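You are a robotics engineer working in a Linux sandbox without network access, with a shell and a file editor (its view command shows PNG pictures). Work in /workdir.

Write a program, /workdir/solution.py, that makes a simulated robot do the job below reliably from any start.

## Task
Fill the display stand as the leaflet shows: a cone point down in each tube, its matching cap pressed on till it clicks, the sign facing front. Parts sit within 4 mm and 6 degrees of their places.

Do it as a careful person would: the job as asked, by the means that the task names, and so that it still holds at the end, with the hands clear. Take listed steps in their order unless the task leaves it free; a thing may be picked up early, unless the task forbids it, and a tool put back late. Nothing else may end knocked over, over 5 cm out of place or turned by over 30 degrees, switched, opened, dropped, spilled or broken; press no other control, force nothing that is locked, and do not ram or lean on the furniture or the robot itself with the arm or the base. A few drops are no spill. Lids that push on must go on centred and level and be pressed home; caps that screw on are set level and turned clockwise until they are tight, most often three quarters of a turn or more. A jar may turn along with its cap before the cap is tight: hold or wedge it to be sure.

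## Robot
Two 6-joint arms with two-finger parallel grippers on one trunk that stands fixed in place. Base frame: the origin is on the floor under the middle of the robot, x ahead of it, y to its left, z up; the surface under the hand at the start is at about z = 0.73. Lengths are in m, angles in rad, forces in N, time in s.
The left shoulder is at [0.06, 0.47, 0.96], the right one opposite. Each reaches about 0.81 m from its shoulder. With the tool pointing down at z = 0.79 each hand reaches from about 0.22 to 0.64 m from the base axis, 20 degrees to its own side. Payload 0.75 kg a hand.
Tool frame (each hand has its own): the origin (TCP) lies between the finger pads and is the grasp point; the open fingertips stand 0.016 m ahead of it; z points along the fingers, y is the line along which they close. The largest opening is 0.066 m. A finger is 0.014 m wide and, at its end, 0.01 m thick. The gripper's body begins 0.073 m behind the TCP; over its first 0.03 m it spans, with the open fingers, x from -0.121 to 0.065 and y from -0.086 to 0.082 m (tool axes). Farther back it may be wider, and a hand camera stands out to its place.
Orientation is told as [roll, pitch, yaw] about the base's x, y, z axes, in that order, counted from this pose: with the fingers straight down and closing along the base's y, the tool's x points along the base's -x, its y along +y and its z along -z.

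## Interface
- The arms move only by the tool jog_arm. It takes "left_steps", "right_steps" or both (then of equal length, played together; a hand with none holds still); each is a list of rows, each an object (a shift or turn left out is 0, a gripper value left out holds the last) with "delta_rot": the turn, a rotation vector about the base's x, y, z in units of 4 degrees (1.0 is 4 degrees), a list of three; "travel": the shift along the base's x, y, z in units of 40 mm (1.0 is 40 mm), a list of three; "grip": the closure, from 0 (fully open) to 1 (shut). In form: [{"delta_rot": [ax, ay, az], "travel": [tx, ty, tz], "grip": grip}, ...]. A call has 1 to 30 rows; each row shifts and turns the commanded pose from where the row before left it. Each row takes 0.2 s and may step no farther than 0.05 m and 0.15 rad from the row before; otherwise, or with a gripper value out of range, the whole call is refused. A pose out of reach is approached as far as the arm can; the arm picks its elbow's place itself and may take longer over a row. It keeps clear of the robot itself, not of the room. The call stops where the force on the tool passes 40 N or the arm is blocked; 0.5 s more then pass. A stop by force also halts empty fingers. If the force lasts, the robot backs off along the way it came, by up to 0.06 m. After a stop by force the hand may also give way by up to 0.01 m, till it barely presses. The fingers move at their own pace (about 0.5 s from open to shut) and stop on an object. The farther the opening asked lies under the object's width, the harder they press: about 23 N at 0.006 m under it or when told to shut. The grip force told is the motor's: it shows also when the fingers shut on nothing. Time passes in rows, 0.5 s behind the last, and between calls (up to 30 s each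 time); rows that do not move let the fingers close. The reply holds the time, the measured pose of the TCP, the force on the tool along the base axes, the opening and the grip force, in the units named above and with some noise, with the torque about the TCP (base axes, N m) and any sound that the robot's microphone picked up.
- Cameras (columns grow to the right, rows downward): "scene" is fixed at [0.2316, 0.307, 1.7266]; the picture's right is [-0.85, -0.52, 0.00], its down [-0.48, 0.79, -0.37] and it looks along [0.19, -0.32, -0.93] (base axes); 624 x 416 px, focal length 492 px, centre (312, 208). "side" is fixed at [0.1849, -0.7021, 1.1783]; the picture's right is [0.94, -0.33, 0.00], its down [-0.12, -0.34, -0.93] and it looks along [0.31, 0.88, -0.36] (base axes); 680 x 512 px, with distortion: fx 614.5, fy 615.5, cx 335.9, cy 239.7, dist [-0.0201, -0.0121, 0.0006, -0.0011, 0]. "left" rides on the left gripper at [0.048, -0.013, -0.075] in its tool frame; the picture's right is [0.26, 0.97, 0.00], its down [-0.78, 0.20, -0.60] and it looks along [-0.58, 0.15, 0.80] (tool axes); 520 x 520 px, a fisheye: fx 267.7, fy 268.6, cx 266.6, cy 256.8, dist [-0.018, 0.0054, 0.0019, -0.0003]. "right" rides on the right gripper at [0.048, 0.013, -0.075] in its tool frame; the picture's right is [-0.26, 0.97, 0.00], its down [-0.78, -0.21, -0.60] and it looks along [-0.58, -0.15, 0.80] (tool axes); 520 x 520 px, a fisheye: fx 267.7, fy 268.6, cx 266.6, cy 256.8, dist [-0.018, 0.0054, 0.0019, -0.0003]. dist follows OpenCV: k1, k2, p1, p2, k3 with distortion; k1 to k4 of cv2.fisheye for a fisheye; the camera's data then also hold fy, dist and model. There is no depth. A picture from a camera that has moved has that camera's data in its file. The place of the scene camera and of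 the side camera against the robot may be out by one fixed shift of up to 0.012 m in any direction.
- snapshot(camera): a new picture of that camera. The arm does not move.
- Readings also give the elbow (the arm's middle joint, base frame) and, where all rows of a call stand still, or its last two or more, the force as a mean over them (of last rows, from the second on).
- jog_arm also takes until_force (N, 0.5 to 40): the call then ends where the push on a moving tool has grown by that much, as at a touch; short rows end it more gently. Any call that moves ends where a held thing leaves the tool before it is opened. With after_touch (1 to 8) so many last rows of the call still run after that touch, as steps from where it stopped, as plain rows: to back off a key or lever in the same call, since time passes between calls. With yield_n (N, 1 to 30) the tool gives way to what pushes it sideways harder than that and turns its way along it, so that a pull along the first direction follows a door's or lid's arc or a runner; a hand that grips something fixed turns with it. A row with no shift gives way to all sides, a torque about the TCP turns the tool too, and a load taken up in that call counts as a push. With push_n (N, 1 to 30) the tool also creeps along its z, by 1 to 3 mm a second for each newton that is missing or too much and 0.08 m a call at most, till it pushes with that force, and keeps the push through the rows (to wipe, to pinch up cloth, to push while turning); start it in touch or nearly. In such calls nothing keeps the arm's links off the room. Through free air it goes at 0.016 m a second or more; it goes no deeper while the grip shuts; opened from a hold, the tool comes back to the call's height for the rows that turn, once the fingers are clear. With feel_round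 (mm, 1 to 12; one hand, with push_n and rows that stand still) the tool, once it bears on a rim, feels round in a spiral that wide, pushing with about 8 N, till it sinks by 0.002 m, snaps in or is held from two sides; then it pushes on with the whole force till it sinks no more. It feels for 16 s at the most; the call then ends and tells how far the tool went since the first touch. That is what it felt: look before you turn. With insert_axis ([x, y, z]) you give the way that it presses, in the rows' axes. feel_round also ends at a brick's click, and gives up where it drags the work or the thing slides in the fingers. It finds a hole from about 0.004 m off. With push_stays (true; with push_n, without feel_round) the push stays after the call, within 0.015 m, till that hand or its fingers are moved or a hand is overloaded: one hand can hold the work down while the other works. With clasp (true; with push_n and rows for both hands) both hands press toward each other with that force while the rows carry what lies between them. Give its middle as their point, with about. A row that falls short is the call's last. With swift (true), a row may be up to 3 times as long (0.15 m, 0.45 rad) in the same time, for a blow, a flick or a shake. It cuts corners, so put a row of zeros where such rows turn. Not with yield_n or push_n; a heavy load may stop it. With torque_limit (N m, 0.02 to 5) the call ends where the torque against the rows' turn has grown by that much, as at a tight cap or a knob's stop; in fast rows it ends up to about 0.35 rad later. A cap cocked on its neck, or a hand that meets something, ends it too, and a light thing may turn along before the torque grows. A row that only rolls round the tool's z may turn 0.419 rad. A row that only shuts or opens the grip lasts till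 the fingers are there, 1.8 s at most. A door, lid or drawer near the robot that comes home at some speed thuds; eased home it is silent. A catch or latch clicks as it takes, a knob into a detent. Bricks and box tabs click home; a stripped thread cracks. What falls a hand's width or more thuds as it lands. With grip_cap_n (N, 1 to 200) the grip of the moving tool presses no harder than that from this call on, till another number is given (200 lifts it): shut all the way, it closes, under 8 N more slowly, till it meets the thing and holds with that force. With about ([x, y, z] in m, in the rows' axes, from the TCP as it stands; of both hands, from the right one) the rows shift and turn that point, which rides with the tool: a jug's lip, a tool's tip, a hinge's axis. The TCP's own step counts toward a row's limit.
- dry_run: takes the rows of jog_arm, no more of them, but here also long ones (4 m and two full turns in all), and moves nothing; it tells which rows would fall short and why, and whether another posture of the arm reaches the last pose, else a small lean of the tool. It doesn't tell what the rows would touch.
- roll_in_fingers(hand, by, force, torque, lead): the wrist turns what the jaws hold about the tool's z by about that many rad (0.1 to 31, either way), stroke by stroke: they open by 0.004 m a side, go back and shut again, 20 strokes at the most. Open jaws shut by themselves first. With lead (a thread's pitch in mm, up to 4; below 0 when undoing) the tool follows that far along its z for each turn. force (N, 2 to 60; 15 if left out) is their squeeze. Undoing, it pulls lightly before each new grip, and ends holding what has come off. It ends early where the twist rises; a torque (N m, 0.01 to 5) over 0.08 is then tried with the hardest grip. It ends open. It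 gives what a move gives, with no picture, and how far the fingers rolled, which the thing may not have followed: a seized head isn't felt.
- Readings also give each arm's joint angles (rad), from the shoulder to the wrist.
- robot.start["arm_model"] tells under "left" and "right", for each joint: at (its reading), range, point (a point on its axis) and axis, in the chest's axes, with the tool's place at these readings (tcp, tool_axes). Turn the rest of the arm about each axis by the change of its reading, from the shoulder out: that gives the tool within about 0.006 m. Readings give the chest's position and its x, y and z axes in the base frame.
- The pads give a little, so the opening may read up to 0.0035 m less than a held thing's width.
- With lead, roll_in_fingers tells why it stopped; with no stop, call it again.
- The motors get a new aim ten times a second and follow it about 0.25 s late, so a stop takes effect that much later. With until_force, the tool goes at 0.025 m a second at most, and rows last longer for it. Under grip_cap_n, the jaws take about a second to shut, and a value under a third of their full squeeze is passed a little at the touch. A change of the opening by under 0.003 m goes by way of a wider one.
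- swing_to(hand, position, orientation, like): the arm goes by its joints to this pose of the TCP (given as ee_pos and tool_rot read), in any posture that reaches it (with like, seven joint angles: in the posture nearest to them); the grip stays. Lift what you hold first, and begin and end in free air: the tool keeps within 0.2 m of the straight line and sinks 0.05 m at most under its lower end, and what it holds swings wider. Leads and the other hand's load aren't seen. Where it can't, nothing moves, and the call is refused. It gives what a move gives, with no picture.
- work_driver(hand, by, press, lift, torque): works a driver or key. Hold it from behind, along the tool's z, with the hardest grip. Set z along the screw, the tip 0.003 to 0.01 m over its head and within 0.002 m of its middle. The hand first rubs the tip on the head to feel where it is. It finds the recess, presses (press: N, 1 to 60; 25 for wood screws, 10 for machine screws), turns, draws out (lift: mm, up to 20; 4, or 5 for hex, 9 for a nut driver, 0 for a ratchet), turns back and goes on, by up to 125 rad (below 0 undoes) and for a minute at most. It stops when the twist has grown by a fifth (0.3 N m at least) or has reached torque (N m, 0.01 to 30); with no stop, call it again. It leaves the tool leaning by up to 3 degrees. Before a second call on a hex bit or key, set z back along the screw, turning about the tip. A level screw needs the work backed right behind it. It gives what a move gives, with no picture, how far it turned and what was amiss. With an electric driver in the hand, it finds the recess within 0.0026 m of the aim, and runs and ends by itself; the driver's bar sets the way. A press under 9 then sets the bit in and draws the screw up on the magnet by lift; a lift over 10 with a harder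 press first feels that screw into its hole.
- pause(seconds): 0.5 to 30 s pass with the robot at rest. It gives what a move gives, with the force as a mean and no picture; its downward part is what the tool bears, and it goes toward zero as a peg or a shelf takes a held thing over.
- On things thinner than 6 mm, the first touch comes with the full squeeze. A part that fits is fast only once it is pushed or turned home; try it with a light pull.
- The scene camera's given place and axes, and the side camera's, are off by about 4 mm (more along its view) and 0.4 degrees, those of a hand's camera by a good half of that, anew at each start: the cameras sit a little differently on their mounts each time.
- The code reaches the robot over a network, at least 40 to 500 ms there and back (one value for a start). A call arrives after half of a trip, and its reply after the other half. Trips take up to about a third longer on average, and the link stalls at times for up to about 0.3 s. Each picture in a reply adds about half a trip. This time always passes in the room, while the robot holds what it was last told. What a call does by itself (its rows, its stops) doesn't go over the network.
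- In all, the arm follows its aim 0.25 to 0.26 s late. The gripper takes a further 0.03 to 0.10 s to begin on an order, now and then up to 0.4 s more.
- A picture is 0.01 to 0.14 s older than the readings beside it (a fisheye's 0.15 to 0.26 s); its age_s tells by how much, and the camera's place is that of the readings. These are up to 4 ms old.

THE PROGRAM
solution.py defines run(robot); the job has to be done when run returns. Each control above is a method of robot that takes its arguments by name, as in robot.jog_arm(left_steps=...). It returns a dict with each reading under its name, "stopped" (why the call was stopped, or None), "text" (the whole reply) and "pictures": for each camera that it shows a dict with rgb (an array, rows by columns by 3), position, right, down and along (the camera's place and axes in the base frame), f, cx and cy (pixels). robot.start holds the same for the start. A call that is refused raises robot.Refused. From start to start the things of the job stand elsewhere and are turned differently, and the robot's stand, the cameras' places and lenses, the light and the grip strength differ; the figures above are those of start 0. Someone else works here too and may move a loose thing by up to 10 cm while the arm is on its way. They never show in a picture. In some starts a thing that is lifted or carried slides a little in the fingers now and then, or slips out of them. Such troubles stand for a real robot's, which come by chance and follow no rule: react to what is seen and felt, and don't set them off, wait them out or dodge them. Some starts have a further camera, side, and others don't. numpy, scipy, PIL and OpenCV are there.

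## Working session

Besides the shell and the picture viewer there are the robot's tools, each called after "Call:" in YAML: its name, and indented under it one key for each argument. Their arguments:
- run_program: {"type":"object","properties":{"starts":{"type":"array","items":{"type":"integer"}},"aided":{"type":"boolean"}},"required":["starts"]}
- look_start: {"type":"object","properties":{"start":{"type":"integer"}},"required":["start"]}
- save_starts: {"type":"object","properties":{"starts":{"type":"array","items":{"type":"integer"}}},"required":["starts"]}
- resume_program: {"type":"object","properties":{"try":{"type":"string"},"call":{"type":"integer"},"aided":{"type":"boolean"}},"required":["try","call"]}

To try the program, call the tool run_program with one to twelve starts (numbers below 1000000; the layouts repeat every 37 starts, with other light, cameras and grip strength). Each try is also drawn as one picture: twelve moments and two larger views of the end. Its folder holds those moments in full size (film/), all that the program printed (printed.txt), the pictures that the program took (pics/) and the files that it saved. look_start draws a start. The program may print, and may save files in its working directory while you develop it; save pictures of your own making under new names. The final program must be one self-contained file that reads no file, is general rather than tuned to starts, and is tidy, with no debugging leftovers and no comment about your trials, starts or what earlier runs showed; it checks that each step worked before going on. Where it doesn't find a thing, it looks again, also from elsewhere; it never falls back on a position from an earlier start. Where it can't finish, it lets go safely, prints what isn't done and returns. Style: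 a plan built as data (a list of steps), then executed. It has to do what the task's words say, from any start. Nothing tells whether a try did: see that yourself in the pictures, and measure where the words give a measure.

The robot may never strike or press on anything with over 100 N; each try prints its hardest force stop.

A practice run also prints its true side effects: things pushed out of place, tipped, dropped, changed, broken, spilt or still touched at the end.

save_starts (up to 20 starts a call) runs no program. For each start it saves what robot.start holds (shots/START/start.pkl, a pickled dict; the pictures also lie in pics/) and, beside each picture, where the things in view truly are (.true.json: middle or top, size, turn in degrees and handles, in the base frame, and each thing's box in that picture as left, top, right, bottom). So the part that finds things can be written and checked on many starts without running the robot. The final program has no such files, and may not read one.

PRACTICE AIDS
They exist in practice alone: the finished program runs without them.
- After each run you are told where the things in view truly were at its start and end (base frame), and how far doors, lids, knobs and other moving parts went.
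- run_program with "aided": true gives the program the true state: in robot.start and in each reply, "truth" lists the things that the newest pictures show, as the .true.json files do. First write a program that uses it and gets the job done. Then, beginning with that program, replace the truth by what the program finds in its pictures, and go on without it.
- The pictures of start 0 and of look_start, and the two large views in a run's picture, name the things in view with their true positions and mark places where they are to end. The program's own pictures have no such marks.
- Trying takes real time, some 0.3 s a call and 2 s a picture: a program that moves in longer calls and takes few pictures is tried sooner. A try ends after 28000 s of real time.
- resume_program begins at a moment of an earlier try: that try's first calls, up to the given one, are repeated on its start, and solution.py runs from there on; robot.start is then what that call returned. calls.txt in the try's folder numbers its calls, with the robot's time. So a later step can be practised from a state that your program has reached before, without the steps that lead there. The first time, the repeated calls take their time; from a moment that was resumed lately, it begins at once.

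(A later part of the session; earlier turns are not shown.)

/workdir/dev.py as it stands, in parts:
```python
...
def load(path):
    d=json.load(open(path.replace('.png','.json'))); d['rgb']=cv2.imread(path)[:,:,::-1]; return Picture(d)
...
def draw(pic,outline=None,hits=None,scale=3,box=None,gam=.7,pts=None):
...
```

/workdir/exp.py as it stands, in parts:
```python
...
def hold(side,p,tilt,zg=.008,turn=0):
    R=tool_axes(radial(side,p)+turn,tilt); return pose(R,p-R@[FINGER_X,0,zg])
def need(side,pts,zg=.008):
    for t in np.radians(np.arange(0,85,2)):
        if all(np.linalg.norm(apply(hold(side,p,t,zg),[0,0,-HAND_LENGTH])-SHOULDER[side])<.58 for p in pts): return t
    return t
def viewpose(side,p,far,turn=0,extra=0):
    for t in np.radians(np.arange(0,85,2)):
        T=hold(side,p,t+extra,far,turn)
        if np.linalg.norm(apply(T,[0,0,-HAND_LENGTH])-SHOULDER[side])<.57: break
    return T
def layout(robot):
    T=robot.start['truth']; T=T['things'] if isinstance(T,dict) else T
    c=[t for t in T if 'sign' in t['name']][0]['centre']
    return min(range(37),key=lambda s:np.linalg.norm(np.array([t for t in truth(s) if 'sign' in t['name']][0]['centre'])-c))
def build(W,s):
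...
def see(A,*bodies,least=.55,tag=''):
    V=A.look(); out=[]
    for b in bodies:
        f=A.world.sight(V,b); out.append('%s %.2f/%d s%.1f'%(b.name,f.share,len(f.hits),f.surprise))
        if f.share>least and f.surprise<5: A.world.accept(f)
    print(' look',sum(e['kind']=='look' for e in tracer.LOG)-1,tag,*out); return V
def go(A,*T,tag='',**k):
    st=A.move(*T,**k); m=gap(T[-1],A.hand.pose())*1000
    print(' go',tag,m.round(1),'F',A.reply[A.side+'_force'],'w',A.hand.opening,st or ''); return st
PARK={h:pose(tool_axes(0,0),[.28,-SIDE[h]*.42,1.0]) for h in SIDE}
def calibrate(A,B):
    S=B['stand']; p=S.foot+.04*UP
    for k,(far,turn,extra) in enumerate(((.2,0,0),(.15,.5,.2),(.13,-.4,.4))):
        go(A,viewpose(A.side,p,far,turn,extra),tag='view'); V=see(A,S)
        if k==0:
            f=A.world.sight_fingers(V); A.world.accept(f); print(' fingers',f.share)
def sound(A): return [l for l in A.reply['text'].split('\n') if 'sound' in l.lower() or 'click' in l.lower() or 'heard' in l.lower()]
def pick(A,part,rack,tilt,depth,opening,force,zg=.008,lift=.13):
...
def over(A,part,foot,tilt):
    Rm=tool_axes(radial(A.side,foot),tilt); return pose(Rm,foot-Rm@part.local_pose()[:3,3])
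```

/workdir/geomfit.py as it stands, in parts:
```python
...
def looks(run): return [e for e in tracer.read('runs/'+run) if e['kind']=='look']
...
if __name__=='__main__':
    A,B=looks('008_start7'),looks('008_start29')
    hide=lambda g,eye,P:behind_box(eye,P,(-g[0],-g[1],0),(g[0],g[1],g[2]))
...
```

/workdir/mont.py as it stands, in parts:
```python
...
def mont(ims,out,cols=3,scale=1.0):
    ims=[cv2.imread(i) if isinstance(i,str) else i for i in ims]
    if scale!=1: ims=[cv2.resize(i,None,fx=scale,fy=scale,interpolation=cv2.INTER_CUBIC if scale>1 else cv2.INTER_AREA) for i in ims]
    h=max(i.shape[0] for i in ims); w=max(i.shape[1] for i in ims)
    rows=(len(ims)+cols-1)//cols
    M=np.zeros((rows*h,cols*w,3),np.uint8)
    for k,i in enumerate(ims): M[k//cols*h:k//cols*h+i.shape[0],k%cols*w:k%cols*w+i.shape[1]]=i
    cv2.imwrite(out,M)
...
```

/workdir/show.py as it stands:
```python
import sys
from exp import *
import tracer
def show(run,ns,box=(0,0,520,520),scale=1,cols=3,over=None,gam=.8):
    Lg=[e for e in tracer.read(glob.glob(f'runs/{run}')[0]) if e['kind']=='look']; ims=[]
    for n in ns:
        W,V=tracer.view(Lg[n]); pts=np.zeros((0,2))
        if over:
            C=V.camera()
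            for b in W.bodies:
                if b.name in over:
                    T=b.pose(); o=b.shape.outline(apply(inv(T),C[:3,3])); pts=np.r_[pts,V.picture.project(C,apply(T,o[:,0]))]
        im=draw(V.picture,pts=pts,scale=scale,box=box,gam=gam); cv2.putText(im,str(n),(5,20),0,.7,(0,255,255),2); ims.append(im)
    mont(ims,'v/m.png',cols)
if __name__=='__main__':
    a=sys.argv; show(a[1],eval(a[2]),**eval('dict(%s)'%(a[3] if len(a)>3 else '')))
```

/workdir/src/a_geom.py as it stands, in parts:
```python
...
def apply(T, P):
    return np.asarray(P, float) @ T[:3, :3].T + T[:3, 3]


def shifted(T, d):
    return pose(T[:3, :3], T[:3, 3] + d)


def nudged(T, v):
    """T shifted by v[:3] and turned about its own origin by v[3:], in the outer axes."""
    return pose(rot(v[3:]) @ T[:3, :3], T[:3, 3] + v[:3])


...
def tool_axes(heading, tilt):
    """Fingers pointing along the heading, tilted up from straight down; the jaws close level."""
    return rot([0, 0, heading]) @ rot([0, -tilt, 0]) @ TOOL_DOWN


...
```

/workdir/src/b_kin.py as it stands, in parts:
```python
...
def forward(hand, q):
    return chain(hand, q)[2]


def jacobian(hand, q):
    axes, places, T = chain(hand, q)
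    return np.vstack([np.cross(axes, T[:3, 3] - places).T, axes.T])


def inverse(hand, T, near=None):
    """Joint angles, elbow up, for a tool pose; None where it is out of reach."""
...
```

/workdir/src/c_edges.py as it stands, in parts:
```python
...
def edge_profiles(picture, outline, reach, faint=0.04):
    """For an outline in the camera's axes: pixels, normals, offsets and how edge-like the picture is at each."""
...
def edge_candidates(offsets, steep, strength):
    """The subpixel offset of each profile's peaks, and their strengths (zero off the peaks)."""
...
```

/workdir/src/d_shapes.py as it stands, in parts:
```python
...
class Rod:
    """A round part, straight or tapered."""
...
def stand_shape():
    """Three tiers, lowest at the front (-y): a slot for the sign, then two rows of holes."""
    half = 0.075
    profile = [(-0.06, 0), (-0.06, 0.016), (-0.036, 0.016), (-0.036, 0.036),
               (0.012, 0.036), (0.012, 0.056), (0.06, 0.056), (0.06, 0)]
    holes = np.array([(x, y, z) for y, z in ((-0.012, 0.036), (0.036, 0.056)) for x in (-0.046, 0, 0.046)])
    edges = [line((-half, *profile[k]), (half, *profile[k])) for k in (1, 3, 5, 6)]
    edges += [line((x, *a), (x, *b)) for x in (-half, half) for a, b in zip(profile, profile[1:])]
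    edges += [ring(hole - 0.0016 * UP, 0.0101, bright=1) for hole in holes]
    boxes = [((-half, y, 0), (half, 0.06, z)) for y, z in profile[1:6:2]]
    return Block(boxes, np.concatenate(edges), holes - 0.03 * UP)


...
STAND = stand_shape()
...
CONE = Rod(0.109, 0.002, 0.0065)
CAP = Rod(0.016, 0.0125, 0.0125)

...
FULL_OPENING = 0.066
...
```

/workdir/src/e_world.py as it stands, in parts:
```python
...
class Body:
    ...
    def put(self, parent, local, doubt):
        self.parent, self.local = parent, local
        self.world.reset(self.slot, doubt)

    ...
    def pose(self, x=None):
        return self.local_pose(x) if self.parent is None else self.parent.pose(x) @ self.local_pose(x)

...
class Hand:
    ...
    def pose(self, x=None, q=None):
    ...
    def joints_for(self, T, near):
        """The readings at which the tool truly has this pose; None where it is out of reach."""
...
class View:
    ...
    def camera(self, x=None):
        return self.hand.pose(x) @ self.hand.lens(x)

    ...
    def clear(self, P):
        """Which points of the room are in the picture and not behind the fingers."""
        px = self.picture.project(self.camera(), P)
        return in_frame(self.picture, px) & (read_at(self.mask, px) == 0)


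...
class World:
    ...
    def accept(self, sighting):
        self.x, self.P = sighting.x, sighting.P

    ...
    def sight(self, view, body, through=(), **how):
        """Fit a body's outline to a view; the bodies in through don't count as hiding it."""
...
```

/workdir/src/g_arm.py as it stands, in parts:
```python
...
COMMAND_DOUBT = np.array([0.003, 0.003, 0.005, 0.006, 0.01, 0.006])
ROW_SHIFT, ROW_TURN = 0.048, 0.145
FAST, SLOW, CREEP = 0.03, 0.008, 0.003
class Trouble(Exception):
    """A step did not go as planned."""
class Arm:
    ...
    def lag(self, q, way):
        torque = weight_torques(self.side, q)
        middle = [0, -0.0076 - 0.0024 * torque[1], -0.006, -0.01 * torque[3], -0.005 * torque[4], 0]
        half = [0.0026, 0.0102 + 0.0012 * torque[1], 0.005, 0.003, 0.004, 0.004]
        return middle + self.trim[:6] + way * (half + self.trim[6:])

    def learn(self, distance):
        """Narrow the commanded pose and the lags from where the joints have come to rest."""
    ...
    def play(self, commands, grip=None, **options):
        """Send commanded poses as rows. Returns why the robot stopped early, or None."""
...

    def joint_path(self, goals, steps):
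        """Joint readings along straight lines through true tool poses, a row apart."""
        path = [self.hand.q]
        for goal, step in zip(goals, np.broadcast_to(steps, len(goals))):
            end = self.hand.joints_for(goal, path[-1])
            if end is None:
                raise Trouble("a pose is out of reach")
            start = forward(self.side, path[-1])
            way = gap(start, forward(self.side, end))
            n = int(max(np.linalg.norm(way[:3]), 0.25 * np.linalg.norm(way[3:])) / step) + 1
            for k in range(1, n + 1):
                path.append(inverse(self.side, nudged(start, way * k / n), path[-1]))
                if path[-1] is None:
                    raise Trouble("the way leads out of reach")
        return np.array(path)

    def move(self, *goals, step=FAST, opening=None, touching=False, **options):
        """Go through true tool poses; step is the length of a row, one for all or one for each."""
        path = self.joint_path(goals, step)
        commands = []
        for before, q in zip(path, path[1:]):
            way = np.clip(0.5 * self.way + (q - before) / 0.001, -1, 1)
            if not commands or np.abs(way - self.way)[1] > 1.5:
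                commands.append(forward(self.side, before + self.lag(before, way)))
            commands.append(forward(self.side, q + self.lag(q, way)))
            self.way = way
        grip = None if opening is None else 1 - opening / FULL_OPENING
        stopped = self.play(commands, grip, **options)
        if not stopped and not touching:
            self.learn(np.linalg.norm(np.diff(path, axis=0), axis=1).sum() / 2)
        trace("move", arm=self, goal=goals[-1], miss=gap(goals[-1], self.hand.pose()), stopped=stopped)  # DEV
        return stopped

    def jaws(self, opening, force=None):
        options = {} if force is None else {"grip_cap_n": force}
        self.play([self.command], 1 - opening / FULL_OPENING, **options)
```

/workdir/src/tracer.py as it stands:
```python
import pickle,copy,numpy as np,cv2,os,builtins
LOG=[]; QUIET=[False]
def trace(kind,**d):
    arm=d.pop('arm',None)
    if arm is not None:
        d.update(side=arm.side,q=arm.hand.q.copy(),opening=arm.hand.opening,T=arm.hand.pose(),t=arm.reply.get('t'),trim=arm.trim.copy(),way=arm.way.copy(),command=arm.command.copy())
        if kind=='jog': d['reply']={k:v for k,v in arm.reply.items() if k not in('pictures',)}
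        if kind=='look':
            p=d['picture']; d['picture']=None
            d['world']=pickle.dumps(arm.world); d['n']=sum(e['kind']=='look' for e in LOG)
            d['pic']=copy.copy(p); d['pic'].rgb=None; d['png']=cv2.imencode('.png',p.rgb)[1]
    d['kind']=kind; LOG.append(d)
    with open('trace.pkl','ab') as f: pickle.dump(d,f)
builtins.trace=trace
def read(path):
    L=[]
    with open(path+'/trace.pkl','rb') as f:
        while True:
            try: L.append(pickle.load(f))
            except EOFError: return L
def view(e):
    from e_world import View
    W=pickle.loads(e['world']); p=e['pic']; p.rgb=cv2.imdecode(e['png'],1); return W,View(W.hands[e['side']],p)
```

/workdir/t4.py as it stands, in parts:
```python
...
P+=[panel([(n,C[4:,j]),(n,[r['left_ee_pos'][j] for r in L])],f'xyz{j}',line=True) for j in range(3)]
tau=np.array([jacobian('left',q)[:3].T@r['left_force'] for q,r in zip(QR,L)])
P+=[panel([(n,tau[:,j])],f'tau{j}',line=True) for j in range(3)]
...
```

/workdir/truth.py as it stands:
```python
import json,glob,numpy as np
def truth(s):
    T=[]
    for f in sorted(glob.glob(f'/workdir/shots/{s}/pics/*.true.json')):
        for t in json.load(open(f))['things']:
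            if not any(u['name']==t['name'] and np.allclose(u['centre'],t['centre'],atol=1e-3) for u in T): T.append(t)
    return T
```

```bash
cd /workdir && cat > dump.py <<'E'
import sys
from exp import *
L=tracer.read('runs/'+sys.argv[1]); a,b=float(sys.argv[2]),float(sys.argv[3])
for e in L:
    if e['kind']=='jog' and a<=e['t']<=b:
        r=e['reply']; h=e['side']; extra=[l for l in r['text'].split('\n') if not l.startswith(('left','right','t:','chest'))]
        print(e['t'],h[0],len(e['rows']),e['options'],'T',e['T'][:3,3].round(4),'cmd',e['command'][:3,3].round(3),'q',e['q'].round(2),r[h+'_force'],r[h+'_grip_width'],r['stopped'] or '',*extra)
E
sed -n '/^tilt/,$p' runs/009_start7/printed.txt | head -30; python dump.py 009_start7 88 112; python show.py 009_start29 "[8,9,10,11,12,14,15,17,19,20,21,22,23,24]" "box=(150,0,370,300),scale=1.6,cols=5,over=['cap','cone']"
```

```text
tilt 0.0
 go hover [ 0.5 -0.2 -0.3 -1.   5.2 -1.9] F [1.6, -0.5, 4.7] w 0.0359 
 look 7  tube rack 0.95/113 s2.8
 go at [-0.2 -0.3 -0.3  0.1 -0.4 -0.3] F [0.7, 0.3, 3.6] w 0.0359 
grip 0.018 16.4
 go lift [-0.3 -0.2  0.8 -1.2 -2.2  4.8] F [0.8, -0.2, -6.8] w 0.018 
 go over [ 1.6  1.2  0.1 -3.9  0.7  0.6] F [1.9, -1.9, 3.9] w 0.018 
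 look 8  stand 0.97/259 s1.5 tube 0.83/54 s1.0
[ 0.2898 -0.7419 -0.4538 -5.9606 -0.2044 -0.    ]
 go  [ 1.1  0.7 -2.3 -0.3  2.1 -0.3] F [-1.8, 3.0, 1.3] w 0.018 
 go in [ 0.  -0.2 -0.3 -2.   1.  -2. ] F [2.1, -2.3, 4.1] w 0.018 
 look 9  stand 1.00/245 s0.7
 go down [ 0.6 -0.9  4.7 -6.2 -1.4 -1.3] F [0.9, -1.0, 11.3] w 0.0181 
[]
 look 10  stand 0.96/244 s0.6
 look 11  stand 0.98/240 s2.0 tube 0.98/52 s1.3
 go  [ 0.3 -0.9  0.6 -1.3 -1.4  1.4] F [-1.0, 0.5, -6.1] w 0.0363 
 look 12  stand 0.98/297 s1.6 tube 0.87/52 s0.7
seat [ 0.0941 -0.2561  2.3535  7.4482 -4.4808 -0.    ]
tilt 26.0
 go  [ 1.8 -1.7 -1.1  2.5 -1.4 -9.2] F [-6.8, -8.9, -2.4] w 0.0661 
 look 13  cone rack 1.00/94 s1.9
 go hover [ 3.3 -1.1 -0.1 -3.4 -3.  -9.5] F [1.5, 1.7, 3.8] w 0.0302 
 look 14  cone rack 1.00/44 s1.9 cone 1.00/52 s2.9
 go at [ 0.8  0.2 -0.3 -3.8 -3.1  1.1] F [1.8, 2.5, 4.3] w 0.0302 
grip 0.0119 5.4
 go lift [ 0.4 -0.7 -1.2  1.8 -2.4  1.1] F [-0.5, -0.6, -6.4] w 0.0119 
 go over [  1.4  -0.8  15.7  20.5 -13.8   2.3] F [4.2, 8.3, 3.1] w 0.0119 
 look 15  stand 0.99/242 s0.7 cone 0.84/50 s2.8
[ -0.9817  -0.3787   2.3974 -11.3772   5.6318  -0.    ]
91.2 r 22 {} T [ 0.2809 -0.4202  1.0015] cmd [ 0.281 -0.427  1.001] q [ 0.26 -0.41  0.62 -0.06  1.37  0.18] [8.1, 2.1, 0.9] 0.0303 
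94.8 l 16 {} T [0.2078 0.1678 0.8532] cmd [0.203 0.164 0.783] q [-1.12  0.16  0.55 -0.02  0.83  0.01] [1.9, -1.8, 4.2] 0.0453 
96.8 l 15 {} T [0.2014 0.1697 0.8538] cmd [0.208 0.164 0.719] q [-1.12  0.16  0.54 -0.05  0.87  0.03] [1.2, -1.6, 4.7] 0.0453 
97.9 l 1 {'grip_cap_n': 30} T [0.2012 0.1699 0.8523] cmd [0.219 0.164 0.728] q [-1.12  0.17  0.54 -0.05  0.87  0.04] [-0.2, 1.8, 2.4] 0.0 
101.2 l 13 {} T [0.2163 0.1316 1.0842] cmd [0.234 0.124 0.967] q [-1.11  0.1  -0.19 -0.08  1.71 -0.  ] [-4.1, 9.2, -6.6] 0.0 
104.3 l 12 {} T [0.334  0.0811 0.9672] cmd [0.354 0.065 0.894] q [-0.93  0.52 -0.42 -0.1   1.57 -0.  ] [9.5, -10.8, 3.1] 0.0 
108.2 l 14 {} T [0.3327 0.0787 1.0038] cmd [0.358 0.059 0.937] q [-0.93  0.43 -0.4  -0.1   1.53  0.01] [12.4, -14.2, 3.9] 0.0 
111.7 l 12 {} T [0.3299 0.0867 0.9764] cmd [0.357 0.066 0.904] q [-0.95  0.43 -0.31 -0.05  1.47  0.01] [9.3, -11.1, 2.6] 0.0 
```

View /workdir/v/m.png

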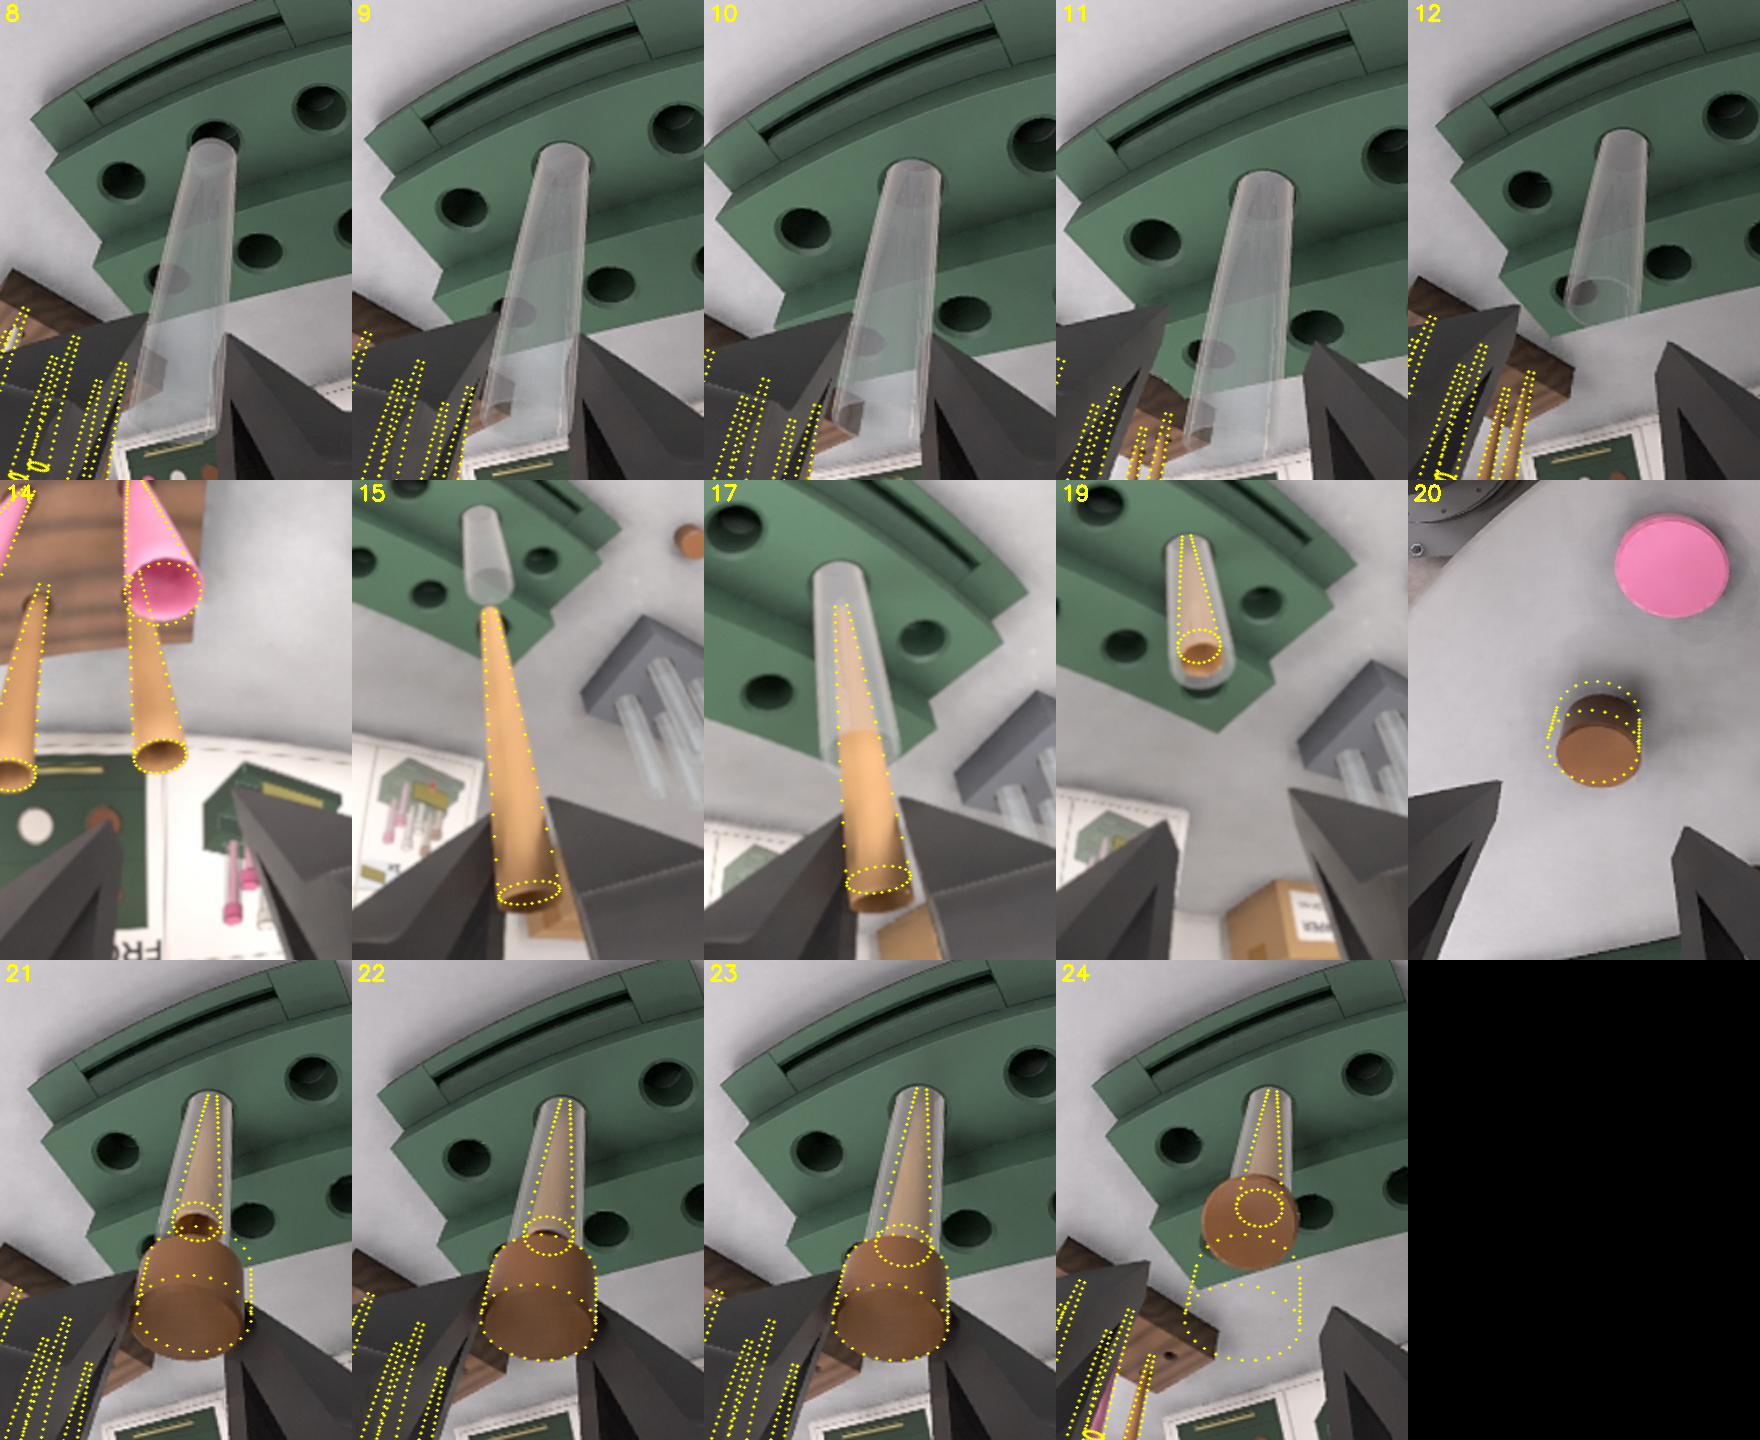

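View /workdir/runs/009_start7/film.png

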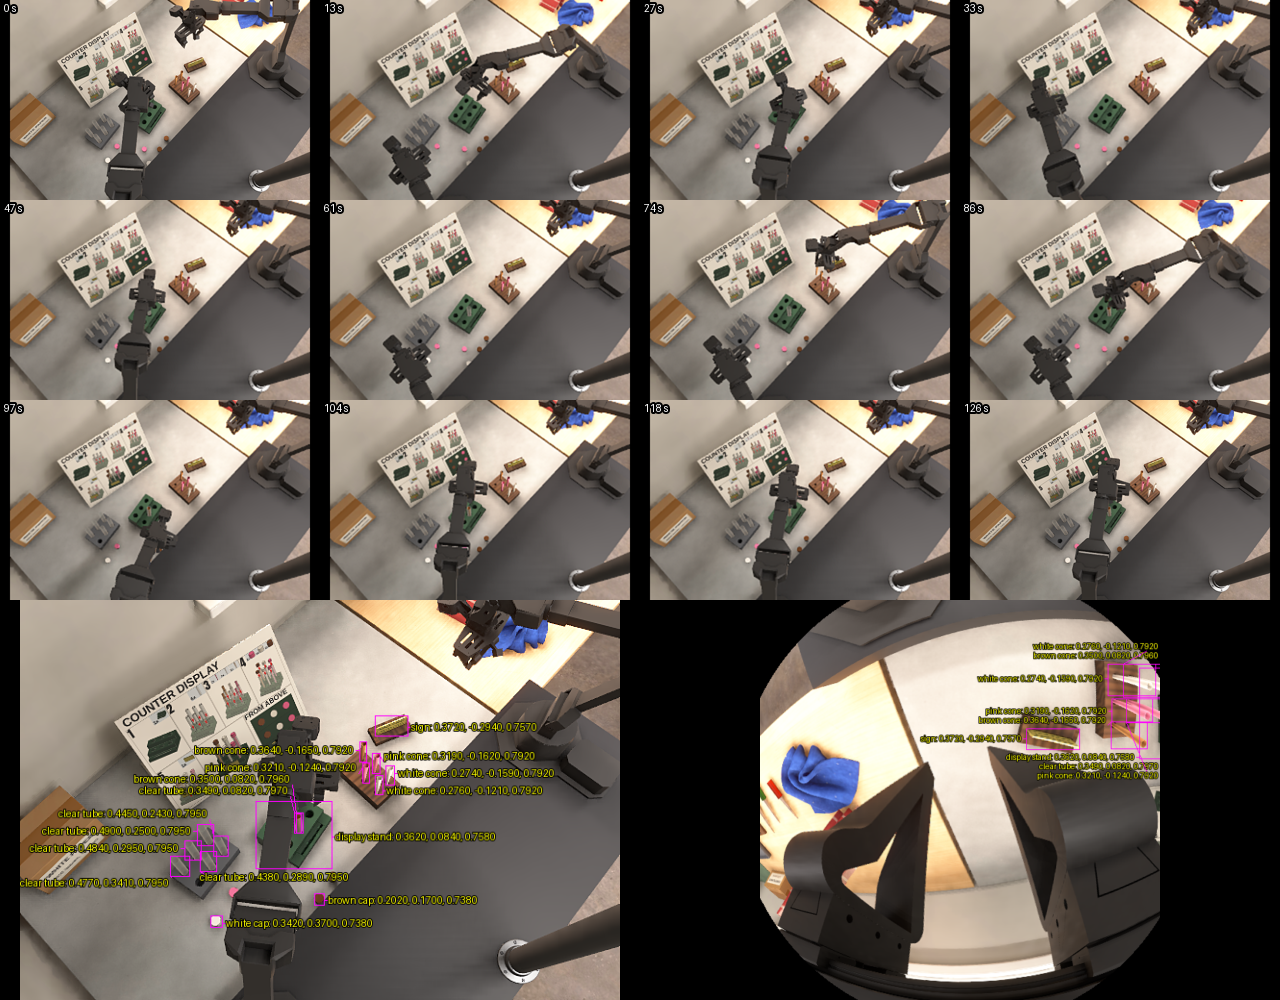

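```bash
cd /workdir && cat > t23.py <<'E'
from exp import *
for run in ('009_start29','009_start7'):
  L=tracer.read('runs/'+run); pq={}
  for k,e in enumerate(L):
    if e['kind']=='move':
        h=e['side']; J=jacobian(h,e['q']); dq=np.linalg.solve(J,e['miss']); aim=inverse(h,e['command'],e['q'])
        r=L[k-1]['reply']; tau=J.T@np.r_[r[h+'_force'],r[h+'_moment']]
        if e['t']<(200 if '29' in run else 90) and (np.abs(e['miss'][:3]).max()>.003 or (e['t']>110)) and aim is not None: print(e['t'],h[0],'miss q',(dq*1000).round(0),'way',e['way'].round(1),'aim-q',((aim-e['q'])*1000).round(0),'tau',tau.round(2),'q',e['q'][[1,2,4]].round(2))
  X=[];Y=[]
  for e in L:
    if e['kind']=='jog' and e['t']<(200 if '29' in run else 90):
        h=e['side']; J=jacobian(h,e['q']); aim=inverse(h,e['command'],e['q']); r=e['reply']
        if aim is not None: X.append(aim-e['q']); Y.append(J.T@np.r_[r[h+'_force'],r[h+'_moment']])
  X=np.array(X);Y=np.array(Y)
  print([(np.polyfit(X[:,j],Y[:,j],1).round(1).tolist(),np.corrcoef(X[:,j],Y[:,j])[0,1].round(2).item()) for j in range(6)])
E
python t23.py
cat > solution.py <<'E'
import sys; sys.path.insert(0,'/workdir')
from exp import *
import re
def run(robot):
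    W=World(); A={h:Arm(robot,W,h) for h in SIDE}; L=A['left']
    for h in SIDE: A[h].move(PARK[h])
    L.move(pose(tool_axes(-.8,0),[.3,.2,.95]))
    out=[]
    def row(a,b): g=gap(a,b); return {'travel':list(g[:3]/.04),'delta_rot':list(np.degrees(g[3:])/4)}
    for y in (.08,.2,.38):
      for x in (.19,.21,.24,.28):
        for head in (-180,-135,-90,-45,0,45,90):
          for tilt in (-30,-15,0,15,30):
            T=pose(tool_axes(np.radians(head),np.radians(tilt)),[x,y,.745]); U=shifted(T,.2*UP)
            t=robot.dry_run(left_steps=[row(L.command,U),row(U,T)])['text']; out.append((x,y,head,tilt,[l for l in t.split('\n') if 'hand' in l]))
    pickle.dump(out,open('dry.pkl','wb'))
E
```

```text
10.5 r miss q [ 4. -5. 16. -7.  3.  7.] way [ 1.  1. -1.  1.  1. -1.] aim-q [ -1. -10. -15.   4.  -2.  -6.] tau [-0.48  1.84  4.94 -0.18  3.8   0.03] q [ 0.68 -0.65  1.25]
25.1 l miss q [  1. -12.  25.   5.  -4.  -4.] way [-1.  1. -1. -1.  1.  1.] aim-q [ -3.  -7. -16.  -5.  -2.   4.] tau [ 0.64  2.7   5.16  0.27  3.52 -0.03] q [ 0.65 -0.64  1.32]
55.5 l miss q [-0. -5. -8.  2. 11. -1.] way [ 0.1  1.   1.  -0.  -1.  -0.1] aim-q [  0.  -6.  19.  -4. -20.   1.] tau [-0.36 -6.34 -5.05 -0.1  -1.54 -0.02] q [ 0.8  -0.47  0.86]
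79.0 r miss q [-2.  8. -1.  5. -3. -4.] way [-0.8 -1.  -1.  -1.   1.   1. ] aim-q [  3. -55. -13. -10.   4.  15.] tau [-0.43  3.32  2.1  -0.08  0.48 -0.01] q [ 0.73 -0.7   0.98]
82.3 r miss q [  2. -13.   6.  -7.  -5.   6.] way [ 0.4 -0.8  1.  -0.1 -1.  -0.1] aim-q [  3. -37.  -1.   3.  -3.   3.] tau [-0.56 -1.34 -3.89 -0.16 -3.02 -0.03] q [ 0.72 -0.72  1.  ]
108.4 l miss q [ 4.  5.  4. -5. -6. 11.] way [-1.  -1.  -1.  -0.8  1.   1. ] aim-q [ -4. -40. -13.   1.   6.  -5.] tau [0.63 2.33 2.15 0.14 0.39 0.  ] q [0.15 0.36 0.75]
111.6 l miss q [ 5.  6. -1.  0. -2. -8.] way [ 0.2  1.   1.   0.2 -1.  -0.2] aim-q [  1. -11.   6.  -2.  -6.   5.] tau [-0.85 -2.59 -2.45 -0.16 -1.   -0.01] q [ 0.82 -0.67  1.1 ]
113.6 l miss q [ 3.  1. -2. -4. -1. -3.] way [-1. -1.  1. -1. -1.  1.] aim-q [ -2. -55.   7.  -2.  -6.   5.] tau [-0.27 -1.22 -5.01 -0.05 -3.95 -0.02] q [ 0.82 -0.64  1.08]
115.5 l miss q [ 2. -5.  2. -1. -2. -2.] way [-1.   0.8  1.   1.  -1.   1. ] aim-q [-4. -8.  4.  2. -5.  6.] tau [ 0.11 -3.17 -2.78  0.05 -1.06 -0.02] q [ 0.82 -0.63  1.06]
117.0 l miss q [-0. -1.  0.  3. -1. -2.] way [-1.   1.   1.   0.9 -1.   1. ] aim-q [-2. -8.  6. -3. -6.  5.] tau [ 0.79 -2.48 -1.    0.14  0.17 -0.05] q [ 0.83 -0.62  1.05]
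118.4 l miss q [-1. -5. -5.  2.  3. -4.] way [-0.1  1.   1.  -1.  -1.   1. ] aim-q [  3.  -4.  11.  -8. -10.   7.] tau [ 0.06 -3.77 -2.6   0.1  -0.61  0.01] q [ 0.83 -0.62  1.04]
119.9 l miss q [ 3. -9. -6. -1. -9.  1.] way [ 0.6  1.   1.  -1.  -1.   1. ] aim-q [ 1. -0. 12. -4.  2.  2.] tau [-0.5  -6.81 -5.77  0.02 -2.32  0.01] q [ 0.83 -0.62  1.02]
121.8 l miss q [  1. -13.  -9.   5.  -3.  -3.] way [-1.   1.   1.   0.5 -0.2 -0.5] aim-q [-3.  5. 14. -6.  1. -0.] tau [ 0.51 -5.89 -2.84  0.18 -0.24 -0.  ] q [ 0.83 -0.61  1.02]
124.0 l miss q [  2. -19. -12.   1.  -7.  -3.] way [-0.4  1.   1.  -1.  -1.   1. ] aim-q [-1. 11. 16. -6.  0.  6.] tau [ 0.11 -7.   -4.06  0.14 -0.9  -0.01] q [ 0.83 -0.61  1.  ]
126.8 l miss q [-0.  1.  0. -1.  1.  0.] way [-0.4 -1.  -1.  -0.3  1.   0.3] aim-q [  1. -56. -12.  -3.   3.  -0.] tau [-0.28  3.97  2.63 -0.04  0.57  0.  ] q [ 0.81 -0.66  1.1 ]
[([-40.2, 0.0], -0.36), ([-92.5, -2.5], -0.6), ([-215.5, -0.7], -0.82), ([-7.9, 0.0], -0.35), ([36.1, 0.0], 0.14), ([-1.4, 0.0], -0.32)]
10.0 r miss q [ 2. -6. 20. -4. -2.  1.] way [ 1.  1. -1.  1.  1. -1.] aim-q [  1.  -9. -17.   4.   0.  -3.] tau [-0.46  1.98  4.52 -0.16  3.18  0.02] q [ 0.62 -0.57  1.25]
20.9 r miss q [ 15. -13.   4.   0.  -5.  15.] way [-1.  -1.   1.   0.7  1.  -1. ] aim-q [-14. -18.   2.   0.   2. -13.] tau [ 0.41 -0.34 -3.11  0.35 -1.99  0.03] q [-0.44  0.62  1.37]
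52.7 l miss q [ 1. -7. -4. -3.  6.  4.] way [-0.3  1.   1.   1.  -1.  -1. ] aim-q [ -4.   0.  13.   7.  -9. -15.] tau [ 0.05 -5.24 -3.08  0.02  0.14  0.01] q [ 0.59 -0.14  1.08]
66.6 r miss q [ -4.   4.  -6. -13.   3.  15.] way [ 0.1  1.   1.  -0.4 -1.   0.1] aim-q [  2.  -3.   5.  13.  -9. -18.] tau [-0.06 -1.74 -1.84 -0.01 -0.51  0.04] q [0.27 0.37 0.48]
76.8 r miss q [ -2. -22.  -6.  -1.   3.  -5.] way [ 0.3 -1.   1.   0.4 -1.  -0.5] aim-q [  1. -20.   5.   3.  -9.   0.] tau [ 0.05 -1.46 -2.53 -0.06 -1.66  0.  ] q [ 0.69 -0.71  1.11]
[([-21.9, 0.0], -0.39), ([-67.6, -1.5], -0.55), ([-166.4, -0.5], -0.75), ([2.9, 0.0], 0.13), ([38.9, 0.0], 0.2), ([-0.5, 0.0], -0.17)]
```

Call:
run_program:
  starts: [7]

```text
start 7: the program ran to its end; ended at 75 s after 423 calls; force stops 0; side effects: none; picture: runs/010_start7/film.png
truly, at the start (base frame, m): display stand middle [0.362, 0.084, 0.758], turned -80.0 degrees; clear tube middle [0.432, 0.334, 0.795], turned -82.0 degrees; brown cone middle [0.366, -0.127, 0.792], turned -93.0 degrees; clear tube middle [0.438, 0.289, 0.795], turned -82.0 degrees; white cone middle [0.276, -0.121, 0.792], turned -93.0 degrees; clear tube middle [0.445, 0.243, 0.795], turned -82.0 degrees; pink cone middle [0.321, -0.124, 0.792], turned -93.0 degrees; clear tube middle [0.477, 0.341, 0.795], turned -82.0 degrees; brown cone middle [0.364, -0.165, 0.792], turned -93.0 degrees; clear tube middle [0.484, 0.295, 0.795], turned -82.0 degrees; white cone middle [0.274, -0.159, 0.792], turned -93.0 degrees; clear tube middle [0.49, 0.25, 0.795], turned -82.0 degrees; pink cone middle [0.319, -0.162, 0.792], turned -93.0 degrees; sign middle [0.372, -0.294, 0.757], turned -113.0 degrees; brown cap middle [0.202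, 0.17, 0.738], turned -70.0 degrees; white cap middle [0.342, 0.37, 0.738], turned -105.0 degrees
truly, at the end (base frame, m): display stand middle [0.362, 0.084, 0.758], turned -80.0 degrees; clear tube middle [0.432, 0.334, 0.795], turned -82.0 degrees; brown cone middle [0.366, -0.127, 0.792], turned -93.0 degrees; clear tube middle [0.438, 0.289, 0.795], turned -82.0 degrees; white cone middle [0.276, -0.121, 0.792], turned -93.0 degrees; clear tube middle [0.445, 0.243, 0.795], turned -82.0 degrees; pink cone middle [0.321, -0.124, 0.792], turned -93.0 degrees; clear tube middle [0.477, 0.341, 0.795], turned -82.0 degrees; brown cone middle [0.364, -0.165, 0.792], turned -93.0 degrees; clear tube middle [0.484, 0.295, 0.795], turned -82.0 degrees; white cone middle [0.274, -0.159, 0.792], turned -93.0 degrees; clear tube middle [0.49, 0.25, 0.795], turned -82.0 degrees; pink cone middle [0.319, -0.162, 0.792], turned -93.0 degrees; sign middle [0.372, -0.294, 0.757], turned -113.0 degrees; brown cap middle [0.202, 0.17, 0.738], turned -70.0 degrees; white cap middle [0.342, 0.37, 0.738], turned -105.0 degrees
```

```bash
cd /workdir && cat > t24.py <<'E'
import pickle,re,collections
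D=pickle.load(open('runs/010_start7/dry.pkl','rb'))
print(collections.Counter(re.sub(r'[\d.]+','#',' '.join(d[4])) for d in D).most_common(9))
M={d[:4]:' '.join(d[4]) for d in D}
print('heads -180..90 step 45; tilts -30..30')
for y in (.08,.2,.38):
  for x in (.19,.21,.24,.28):
    print(y,x,' | '.join(' '.join('%3s'%((re.findall(r'short by ([\d.]+) m',M[x,y,h,t]) or ['ok'])[-1].replace('0.','',1)[:3]) for t in (-30,-15,0,15,30)) for h in (-180,-135,-90,-45,0,45,90)))
E
python t24.py
```

```text
[("left hand would fall short: row # (row #: the arm would meet the robot's body; short by # m and # rad; no clear posture reaches the last pose from here)", 170), ('', 121), ("left hand would fall short: row # (row #: the arm would meet the robot's body; short by # m and # rad; no clear posture reaches the last pose from here; it does with the tool turned by [-#, #, #] rad about the base axes)", 54), ("left hand would fall short: row # (row #: the arm would meet the robot's body; short by # m and # rad; no clear posture reaches the last pose from here; it does with the tool turned by [#, #, #] rad about the base axes)", 30), ("left hand would fall short: row # (row #: the arm would meet the robot's body; short by # m and # rad; no clear posture reaches the last pose from here; it does with the tool turned by [#, #, -#] rad about the base axes)", 27), ("left hand would fall short: row # (row #: the arm would meet the robot's body; short by # m and # rad; no clear posture reaches the last pose from here; it does with the tool turned by [-#, #, -#] rad about the base axes)", 14), ("left hand would fall short: row # (row #: the arm would meet the robot's body; short by # m and # rad; another posture of the arm reaches the last pose)", 2), ('left hand would fall short: row # (row #: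 joint # at its end (# is at the shoulder); short by # m and # rad; no clear posture reaches the last pose from here; it does with the tool turned by [-#, #, -#] rad about the base axes)', 1), ('left hand would fall short: row # (row #: joint # at its end (# is at the shoulder); short by # m and # rad; another posture of the arm reaches the last pose)', 1)]
heads -180..90 step 45; tilts -30..30
0.08 0.19 085 079 074 066 105 | 112 112 111 112 112 | 113 112 111 112 113 | 113 113 111 113 112 | 106 044 074  08 086 | 111 111 111 111 111 | 111 111 109 111 111
0.08 0.21 072 058 014  ok  ok | 099 108 111 109 109 | 113 112 111 112 113 | 111 111 111 109 103 |  ok 012 023 059 069 | 109 109 109 108 099 | 111 111 109 111 111
0.08 0.24 072 038 008  ok  ok | 076 057 022  ok  ok | 045 034 028 031 044 |  ok  ok 022 059 069 |  ok  ok 012  04 061 |  ok  ok 024 056 067 | 043 032  03 035 044
0.08 0.28 072 038 008  ok  ok | 071 031  ok  ok  ok |  ok  ok  ok  ok  ok |  ok  ok  ok  ok 022 |  ok  ok  ok  ok  ok |  ok  ok  ok  ok  03 |  ok  ok  ok  ok  ok
0.2 0.19 085 079 074 066 105 | 112 112 111 112 112 | 113 112 111 113 113 | 113 113 111 113 113 | 106 044 074  08 086 | 111 111 111 111 111 | 111 111 109 111 111
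0.2 0.21 072 057 016  ok  ok | 099 108 111 109 109 | 113 112 111 112 113 | 111 109 111 109 103 |  ok 012 023 059 069 | 109 109 109 108 099 | 111 111 109 111 111
0.2 0.24 072 038 008  ok  ok | 076 057 022  ok  ok | 045 034 028 031 044 |  ok  ok 022 059 069 |  ok  ok 012  04 061 |  ok  ok 024 056 067 | 043 032  03 035 044
0.2 0.28 072 038 008  ok  ok | 071 031  ok  ok  ok |  ok  ok  ok  ok  ok |  ok  ok  ok  ok 022 |  ok  ok  ok  ok  ok |  ok  ok  ok  ok  03 |  ok  ok  ok  ok  ok
0.38 0.19 165 122 096 066 105 | 154 151 154 154 152 | 144 133 133 142 152 | 113 113 111  12 164 | 106 095 097 122 166 | 152 154 154 151 151 | 155 145 134 123 139
0.38 0.21 159 117 075  04  ok | 131 123 116 109 109 | 113 113 111 119 133 | 111 111 111 109 137 |  ok 012 023 083 116 | 109 109 109 119 126 | 133 119 109 111 111
0.38 0.24 142 103 061  ok  ok | 082 065 022  ok  ok | 045 034 028 068  09 |  ok  ok 022 059 108 |  ok  ok 014  04  08 |  ok  ok 036  07 087 | 088 065  03 035 044
0.38 0.28 126 078 008  ok  ok | 071 031  ok  ok  ok |  ok  ok  ok  ok  ok |  ok  ok  ok  ok 022 |  ok  ok  ok  ok 015 |  ok  ok  ok  ok  03 |  ok  ok  ok  ok  ok
```

```bash
cd /workdir
cat > t25.py <<'E'
from geomfit import *
V=looks('009_start29')[:21]+looks('009_start7')[:19]+looks('008_start29')[:14]+looks('008_start7')[:14]
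ims=[]
for e in V:
    W,v=tracer.view(e)
    for b in W.bodies[:3]:
        f=W.sight(v,b)
        if f.share>.85 and len(f.hits)>60 and f.surprise<4: W.accept(f)
    for c in [b for b in W.bodies if b.name=='cap']:
        C=v.camera(); d=np.linalg.norm(C[:3,3]-c.top)
        if d>.2 or not v.clear(c.top[None])[0]: continue
        best=None
        for r in np.arange(.011,.0131,.00025):
          for h in (.013,.014,.015,.016,.017):
            c.shape=Rod(h,r,r); f=W.sight(v,c); 
            if len(f.hits)<30: continue
            px,n,*pr=edge_profiles(v.picture,f.outline,2); ff,s=edge_candidates(*pr); sc=(s*np.exp(-.5*(ff/.5)**2)).max(1).mean()-.004*f.surprise**2
            if best is None or sc>best[0]: best=(sc,r,h,f)
        if best: print(c.colour,d.round(3),round(best[0],2),best[1].round(5),best[2],round(best[3].surprise,1)); ims.append(draw(v.picture,best[3].outline,best[3].hits,300))
mont(ims[:10],'v/m.png',5)
E
python t25.py
```

```text
brown cap 0.118 0.83 0.01175 0.015 1.0
white cap 0.182 0.8 0.012 0.013 1.0
white cap 0.181 0.79 0.012 0.013 1.0
```

```bash
cd /workdir && python - <<'E'
p='/workdir/src/d_shapes.py'; s=open(p).read()
s=s.replace("holes - 0.03 * UP","holes - 0.0278 * UP").replace("CAP = Rod(0.016, 0.0125, 0.0125)","CAP = Rod(0.015, 0.0118, 0.0118)")
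open(p,'w').write(s)
p='/workdir/src/g_arm.py'; s=open(p).read()
a=s.index("    def joint_path"); b=s.index("    def jaws")
s=s[:a]+'''    def joint_path(self, goals, steps):
        """Joint readings along straight lines through true tool poses, a row apart, easing into each."""
        path = [self.hand.q]
        for goal, step in zip(goals, np.broadcast_to(steps, len(goals))):
            end = self.hand.joints_for(goal, path[-1])
            if end is None:
                raise Trouble("a pose is out of reach")
            start = forward(self.side, path[-1])
            way = gap(start, forward(self.side, end))
            length = max(np.linalg.norm(way[:3]), 0.25 * np.linalg.norm(way[3:]), 1e-6)
            left = length
            while left > 0:
                left = left - min(step, left / 2) if left > min(step, CREEP) else 0.0
                path.append(inverse(self.side, nudged(start, way * (1 - left / length)), path[-1]))
                if path[-1] is None:
                    raise Trouble("the way leads out of reach")
        return np.array(path)

    def move(self, *goals, step=FAST, opening=None, touching=False, **options):
        """Go through true tool poses; step is the length of a row, one for all or one for each."""
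        path = self.joint_path(goals, step)
        commands = []
        for before, q in zip(path, path[1:]):
            way = np.clip(0.9 * self.way + (q - before) / 0.001, -1, 1)
            if np.abs(way - self.way).max() > 1.2:
                commands.append(forward(self.side, before + self.lag(before, way)))
            commands.append(forward(self.side, q + self.lag(q, way)))
            self.way = way
        grip = None if opening is None else 1 - opening / FULL_OPENING
        stopped = self.play(commands, grip, **options)
        miss = gap(goals[-1], self.hand.pose())
        if not stopped and not touching and np.linalg.norm(miss[:3]) < 0.02:
            self.learn(np.linalg.norm(np.diff(path, axis=0), axis=1).sum() / 2)
        trace("move", arm=self, goal=goals[-1], miss=miss, stopped=stopped)  # DEV
        return stopped

    def press(self, T, point, forces):
        """Bear down on a point with these forces, a row each, aiming the joints so that the tool keeps the pose T."""
        q = self.hand.joints_for(T, self.hand.q)
        J = jacobian(self.side, q)
        torque = J.T @ np.r_[-UP, np.cross(point - T[:3, 3], -UP)]
        self.way = np.clip(np.linalg.lstsq(J, np.r_[-UP, 0, 0, 0], rcond=1e-2)[0] / 0.5, -1, 1)
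        return self.play([forward(self.side, q + self.lag(q, self.way) + force * torque / STIFFNESS) for force in forces])

'''+s[b:]
s=s.replace("ROW_SHIFT, ROW_TURN =","STIFFNESS = np.array([100.0, 250.0, 225.0, 15.0, 37.0, 10.0])\nROW_SHIFT, ROW_TURN =")
open(p,'w').write(s)
E
cat > solution.py <<'E'
import sys; sys.path.insert(0,'/workdir')
from exp import *
def run(robot):
    W=World(); s=layout(robot); B=build(W,s); A={h:Arm(robot,W,h) for h in SIDE}; L,R=A['left'],A['right']; S=B['stand']
    for h in SIDE: A[h].move(PARK[h])
    calibrate(R,B); R.move(shifted(R.hand.pose(),.05*UP),PARK['right'])
    calibrate(L,B)
    go(L,shifted(L.hand.pose(),.04*UP),viewpose('left',B['tube rack'].foot+.03*UP,.2)); see(L,B['tube rack'])
    tubes=sorted(B['tubes'],key=lambda b:np.linalg.norm(b.foot-SHOULDER['left']))
    for tube,seat,cap in zip(tubes,STAND.seats[[3,5]],B['caps']):
        sw=lambda:apply(S.pose(),seat)
        tilt=need('left',[tube.top+.14*UP,sw()+.25*UP]); print('tilt',np.degrees(tilt))
        pick(L,tube,B['tube rack'],tilt,.015,.036,20,lift=.15)
        P=lambda up:over(L,tube,sw()+up*UP,tilt)
        go(L,P(.13),P(.05),P(.04),step=[FAST,FAST,SLOW],tag='over'); see(L,S,tube)
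        go(L,P(.034),P(.02),P(-.002),step=[SLOW,CREEP,SLOW],touching=True,tag='down')
        L.jaws(.036); tube.put(S,pose(None,seat),[.0005,.0005,.001,.01,.01,1e-5])
        go(L,shifted(L.hand.pose(),.04*UP),step=SLOW); see(L,S,tube); print('seat',W.x[tube.slot]*1000)
        tilt=need('left',[cap.top,cap.top+.2*UP,sw()+.2*UP]); print('tilt',np.degrees(tilt))
        L.move(shifted(L.hand.pose(),.04*UP))
        pick(L,cap,None,tilt,.002,.045,200,lift=.18)
        R.move(viewpose('right',tube.top-.02*UP,.17,0,.0) if 0 else hold('right',tube.top-.02*UP,1.15,.15)); 
        P=lambda up:over(L,cap,tube.top+up*UP,tilt)
        go(L,P(.05),P(.02),P(.01),step=[FAST,FAST,SLOW],tag='over'); see(L,S,cap); print(W.x[cap.slot]*1000); see(R,S,tube)
        go(L,P(.003),step=CREEP); see(R,S)
        go(L,P(-.006),step=CREEP,touching=True); see(R,S)
        T=P(-.008); f0=0
        for f in (5,10,15,20,25,30,35):
            st=L.press(T,tube.top,np.linspace(f0,f,4)[1:]); f0=f
            print('press',f,(gap(T,L.hand.pose())*1000).round(1),L.reply['left_force'],sound(L),st)
            if st or sound(L): break
        print([k for k in L.reply if not k.startswith(('left','right'))]); see(R,S)
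        L.press(L.hand.pose(),tube.top,[f0/2,0,-2]); see(L,S)
        L.jaws(.045); cap.put(tube,pose(None,[0,0,.109]),[.001]*3+[.02]*3); go(L,shifted(L.hand.pose(),.04*UP)); see(L,S,cap); see(R,S,cap); print(W.x[cap.slot]*1000)
        R.move(PARK['right']); L.move(shifted(L.hand.pose(),.04*UP))
E
echo
```

```text
(no output)
```

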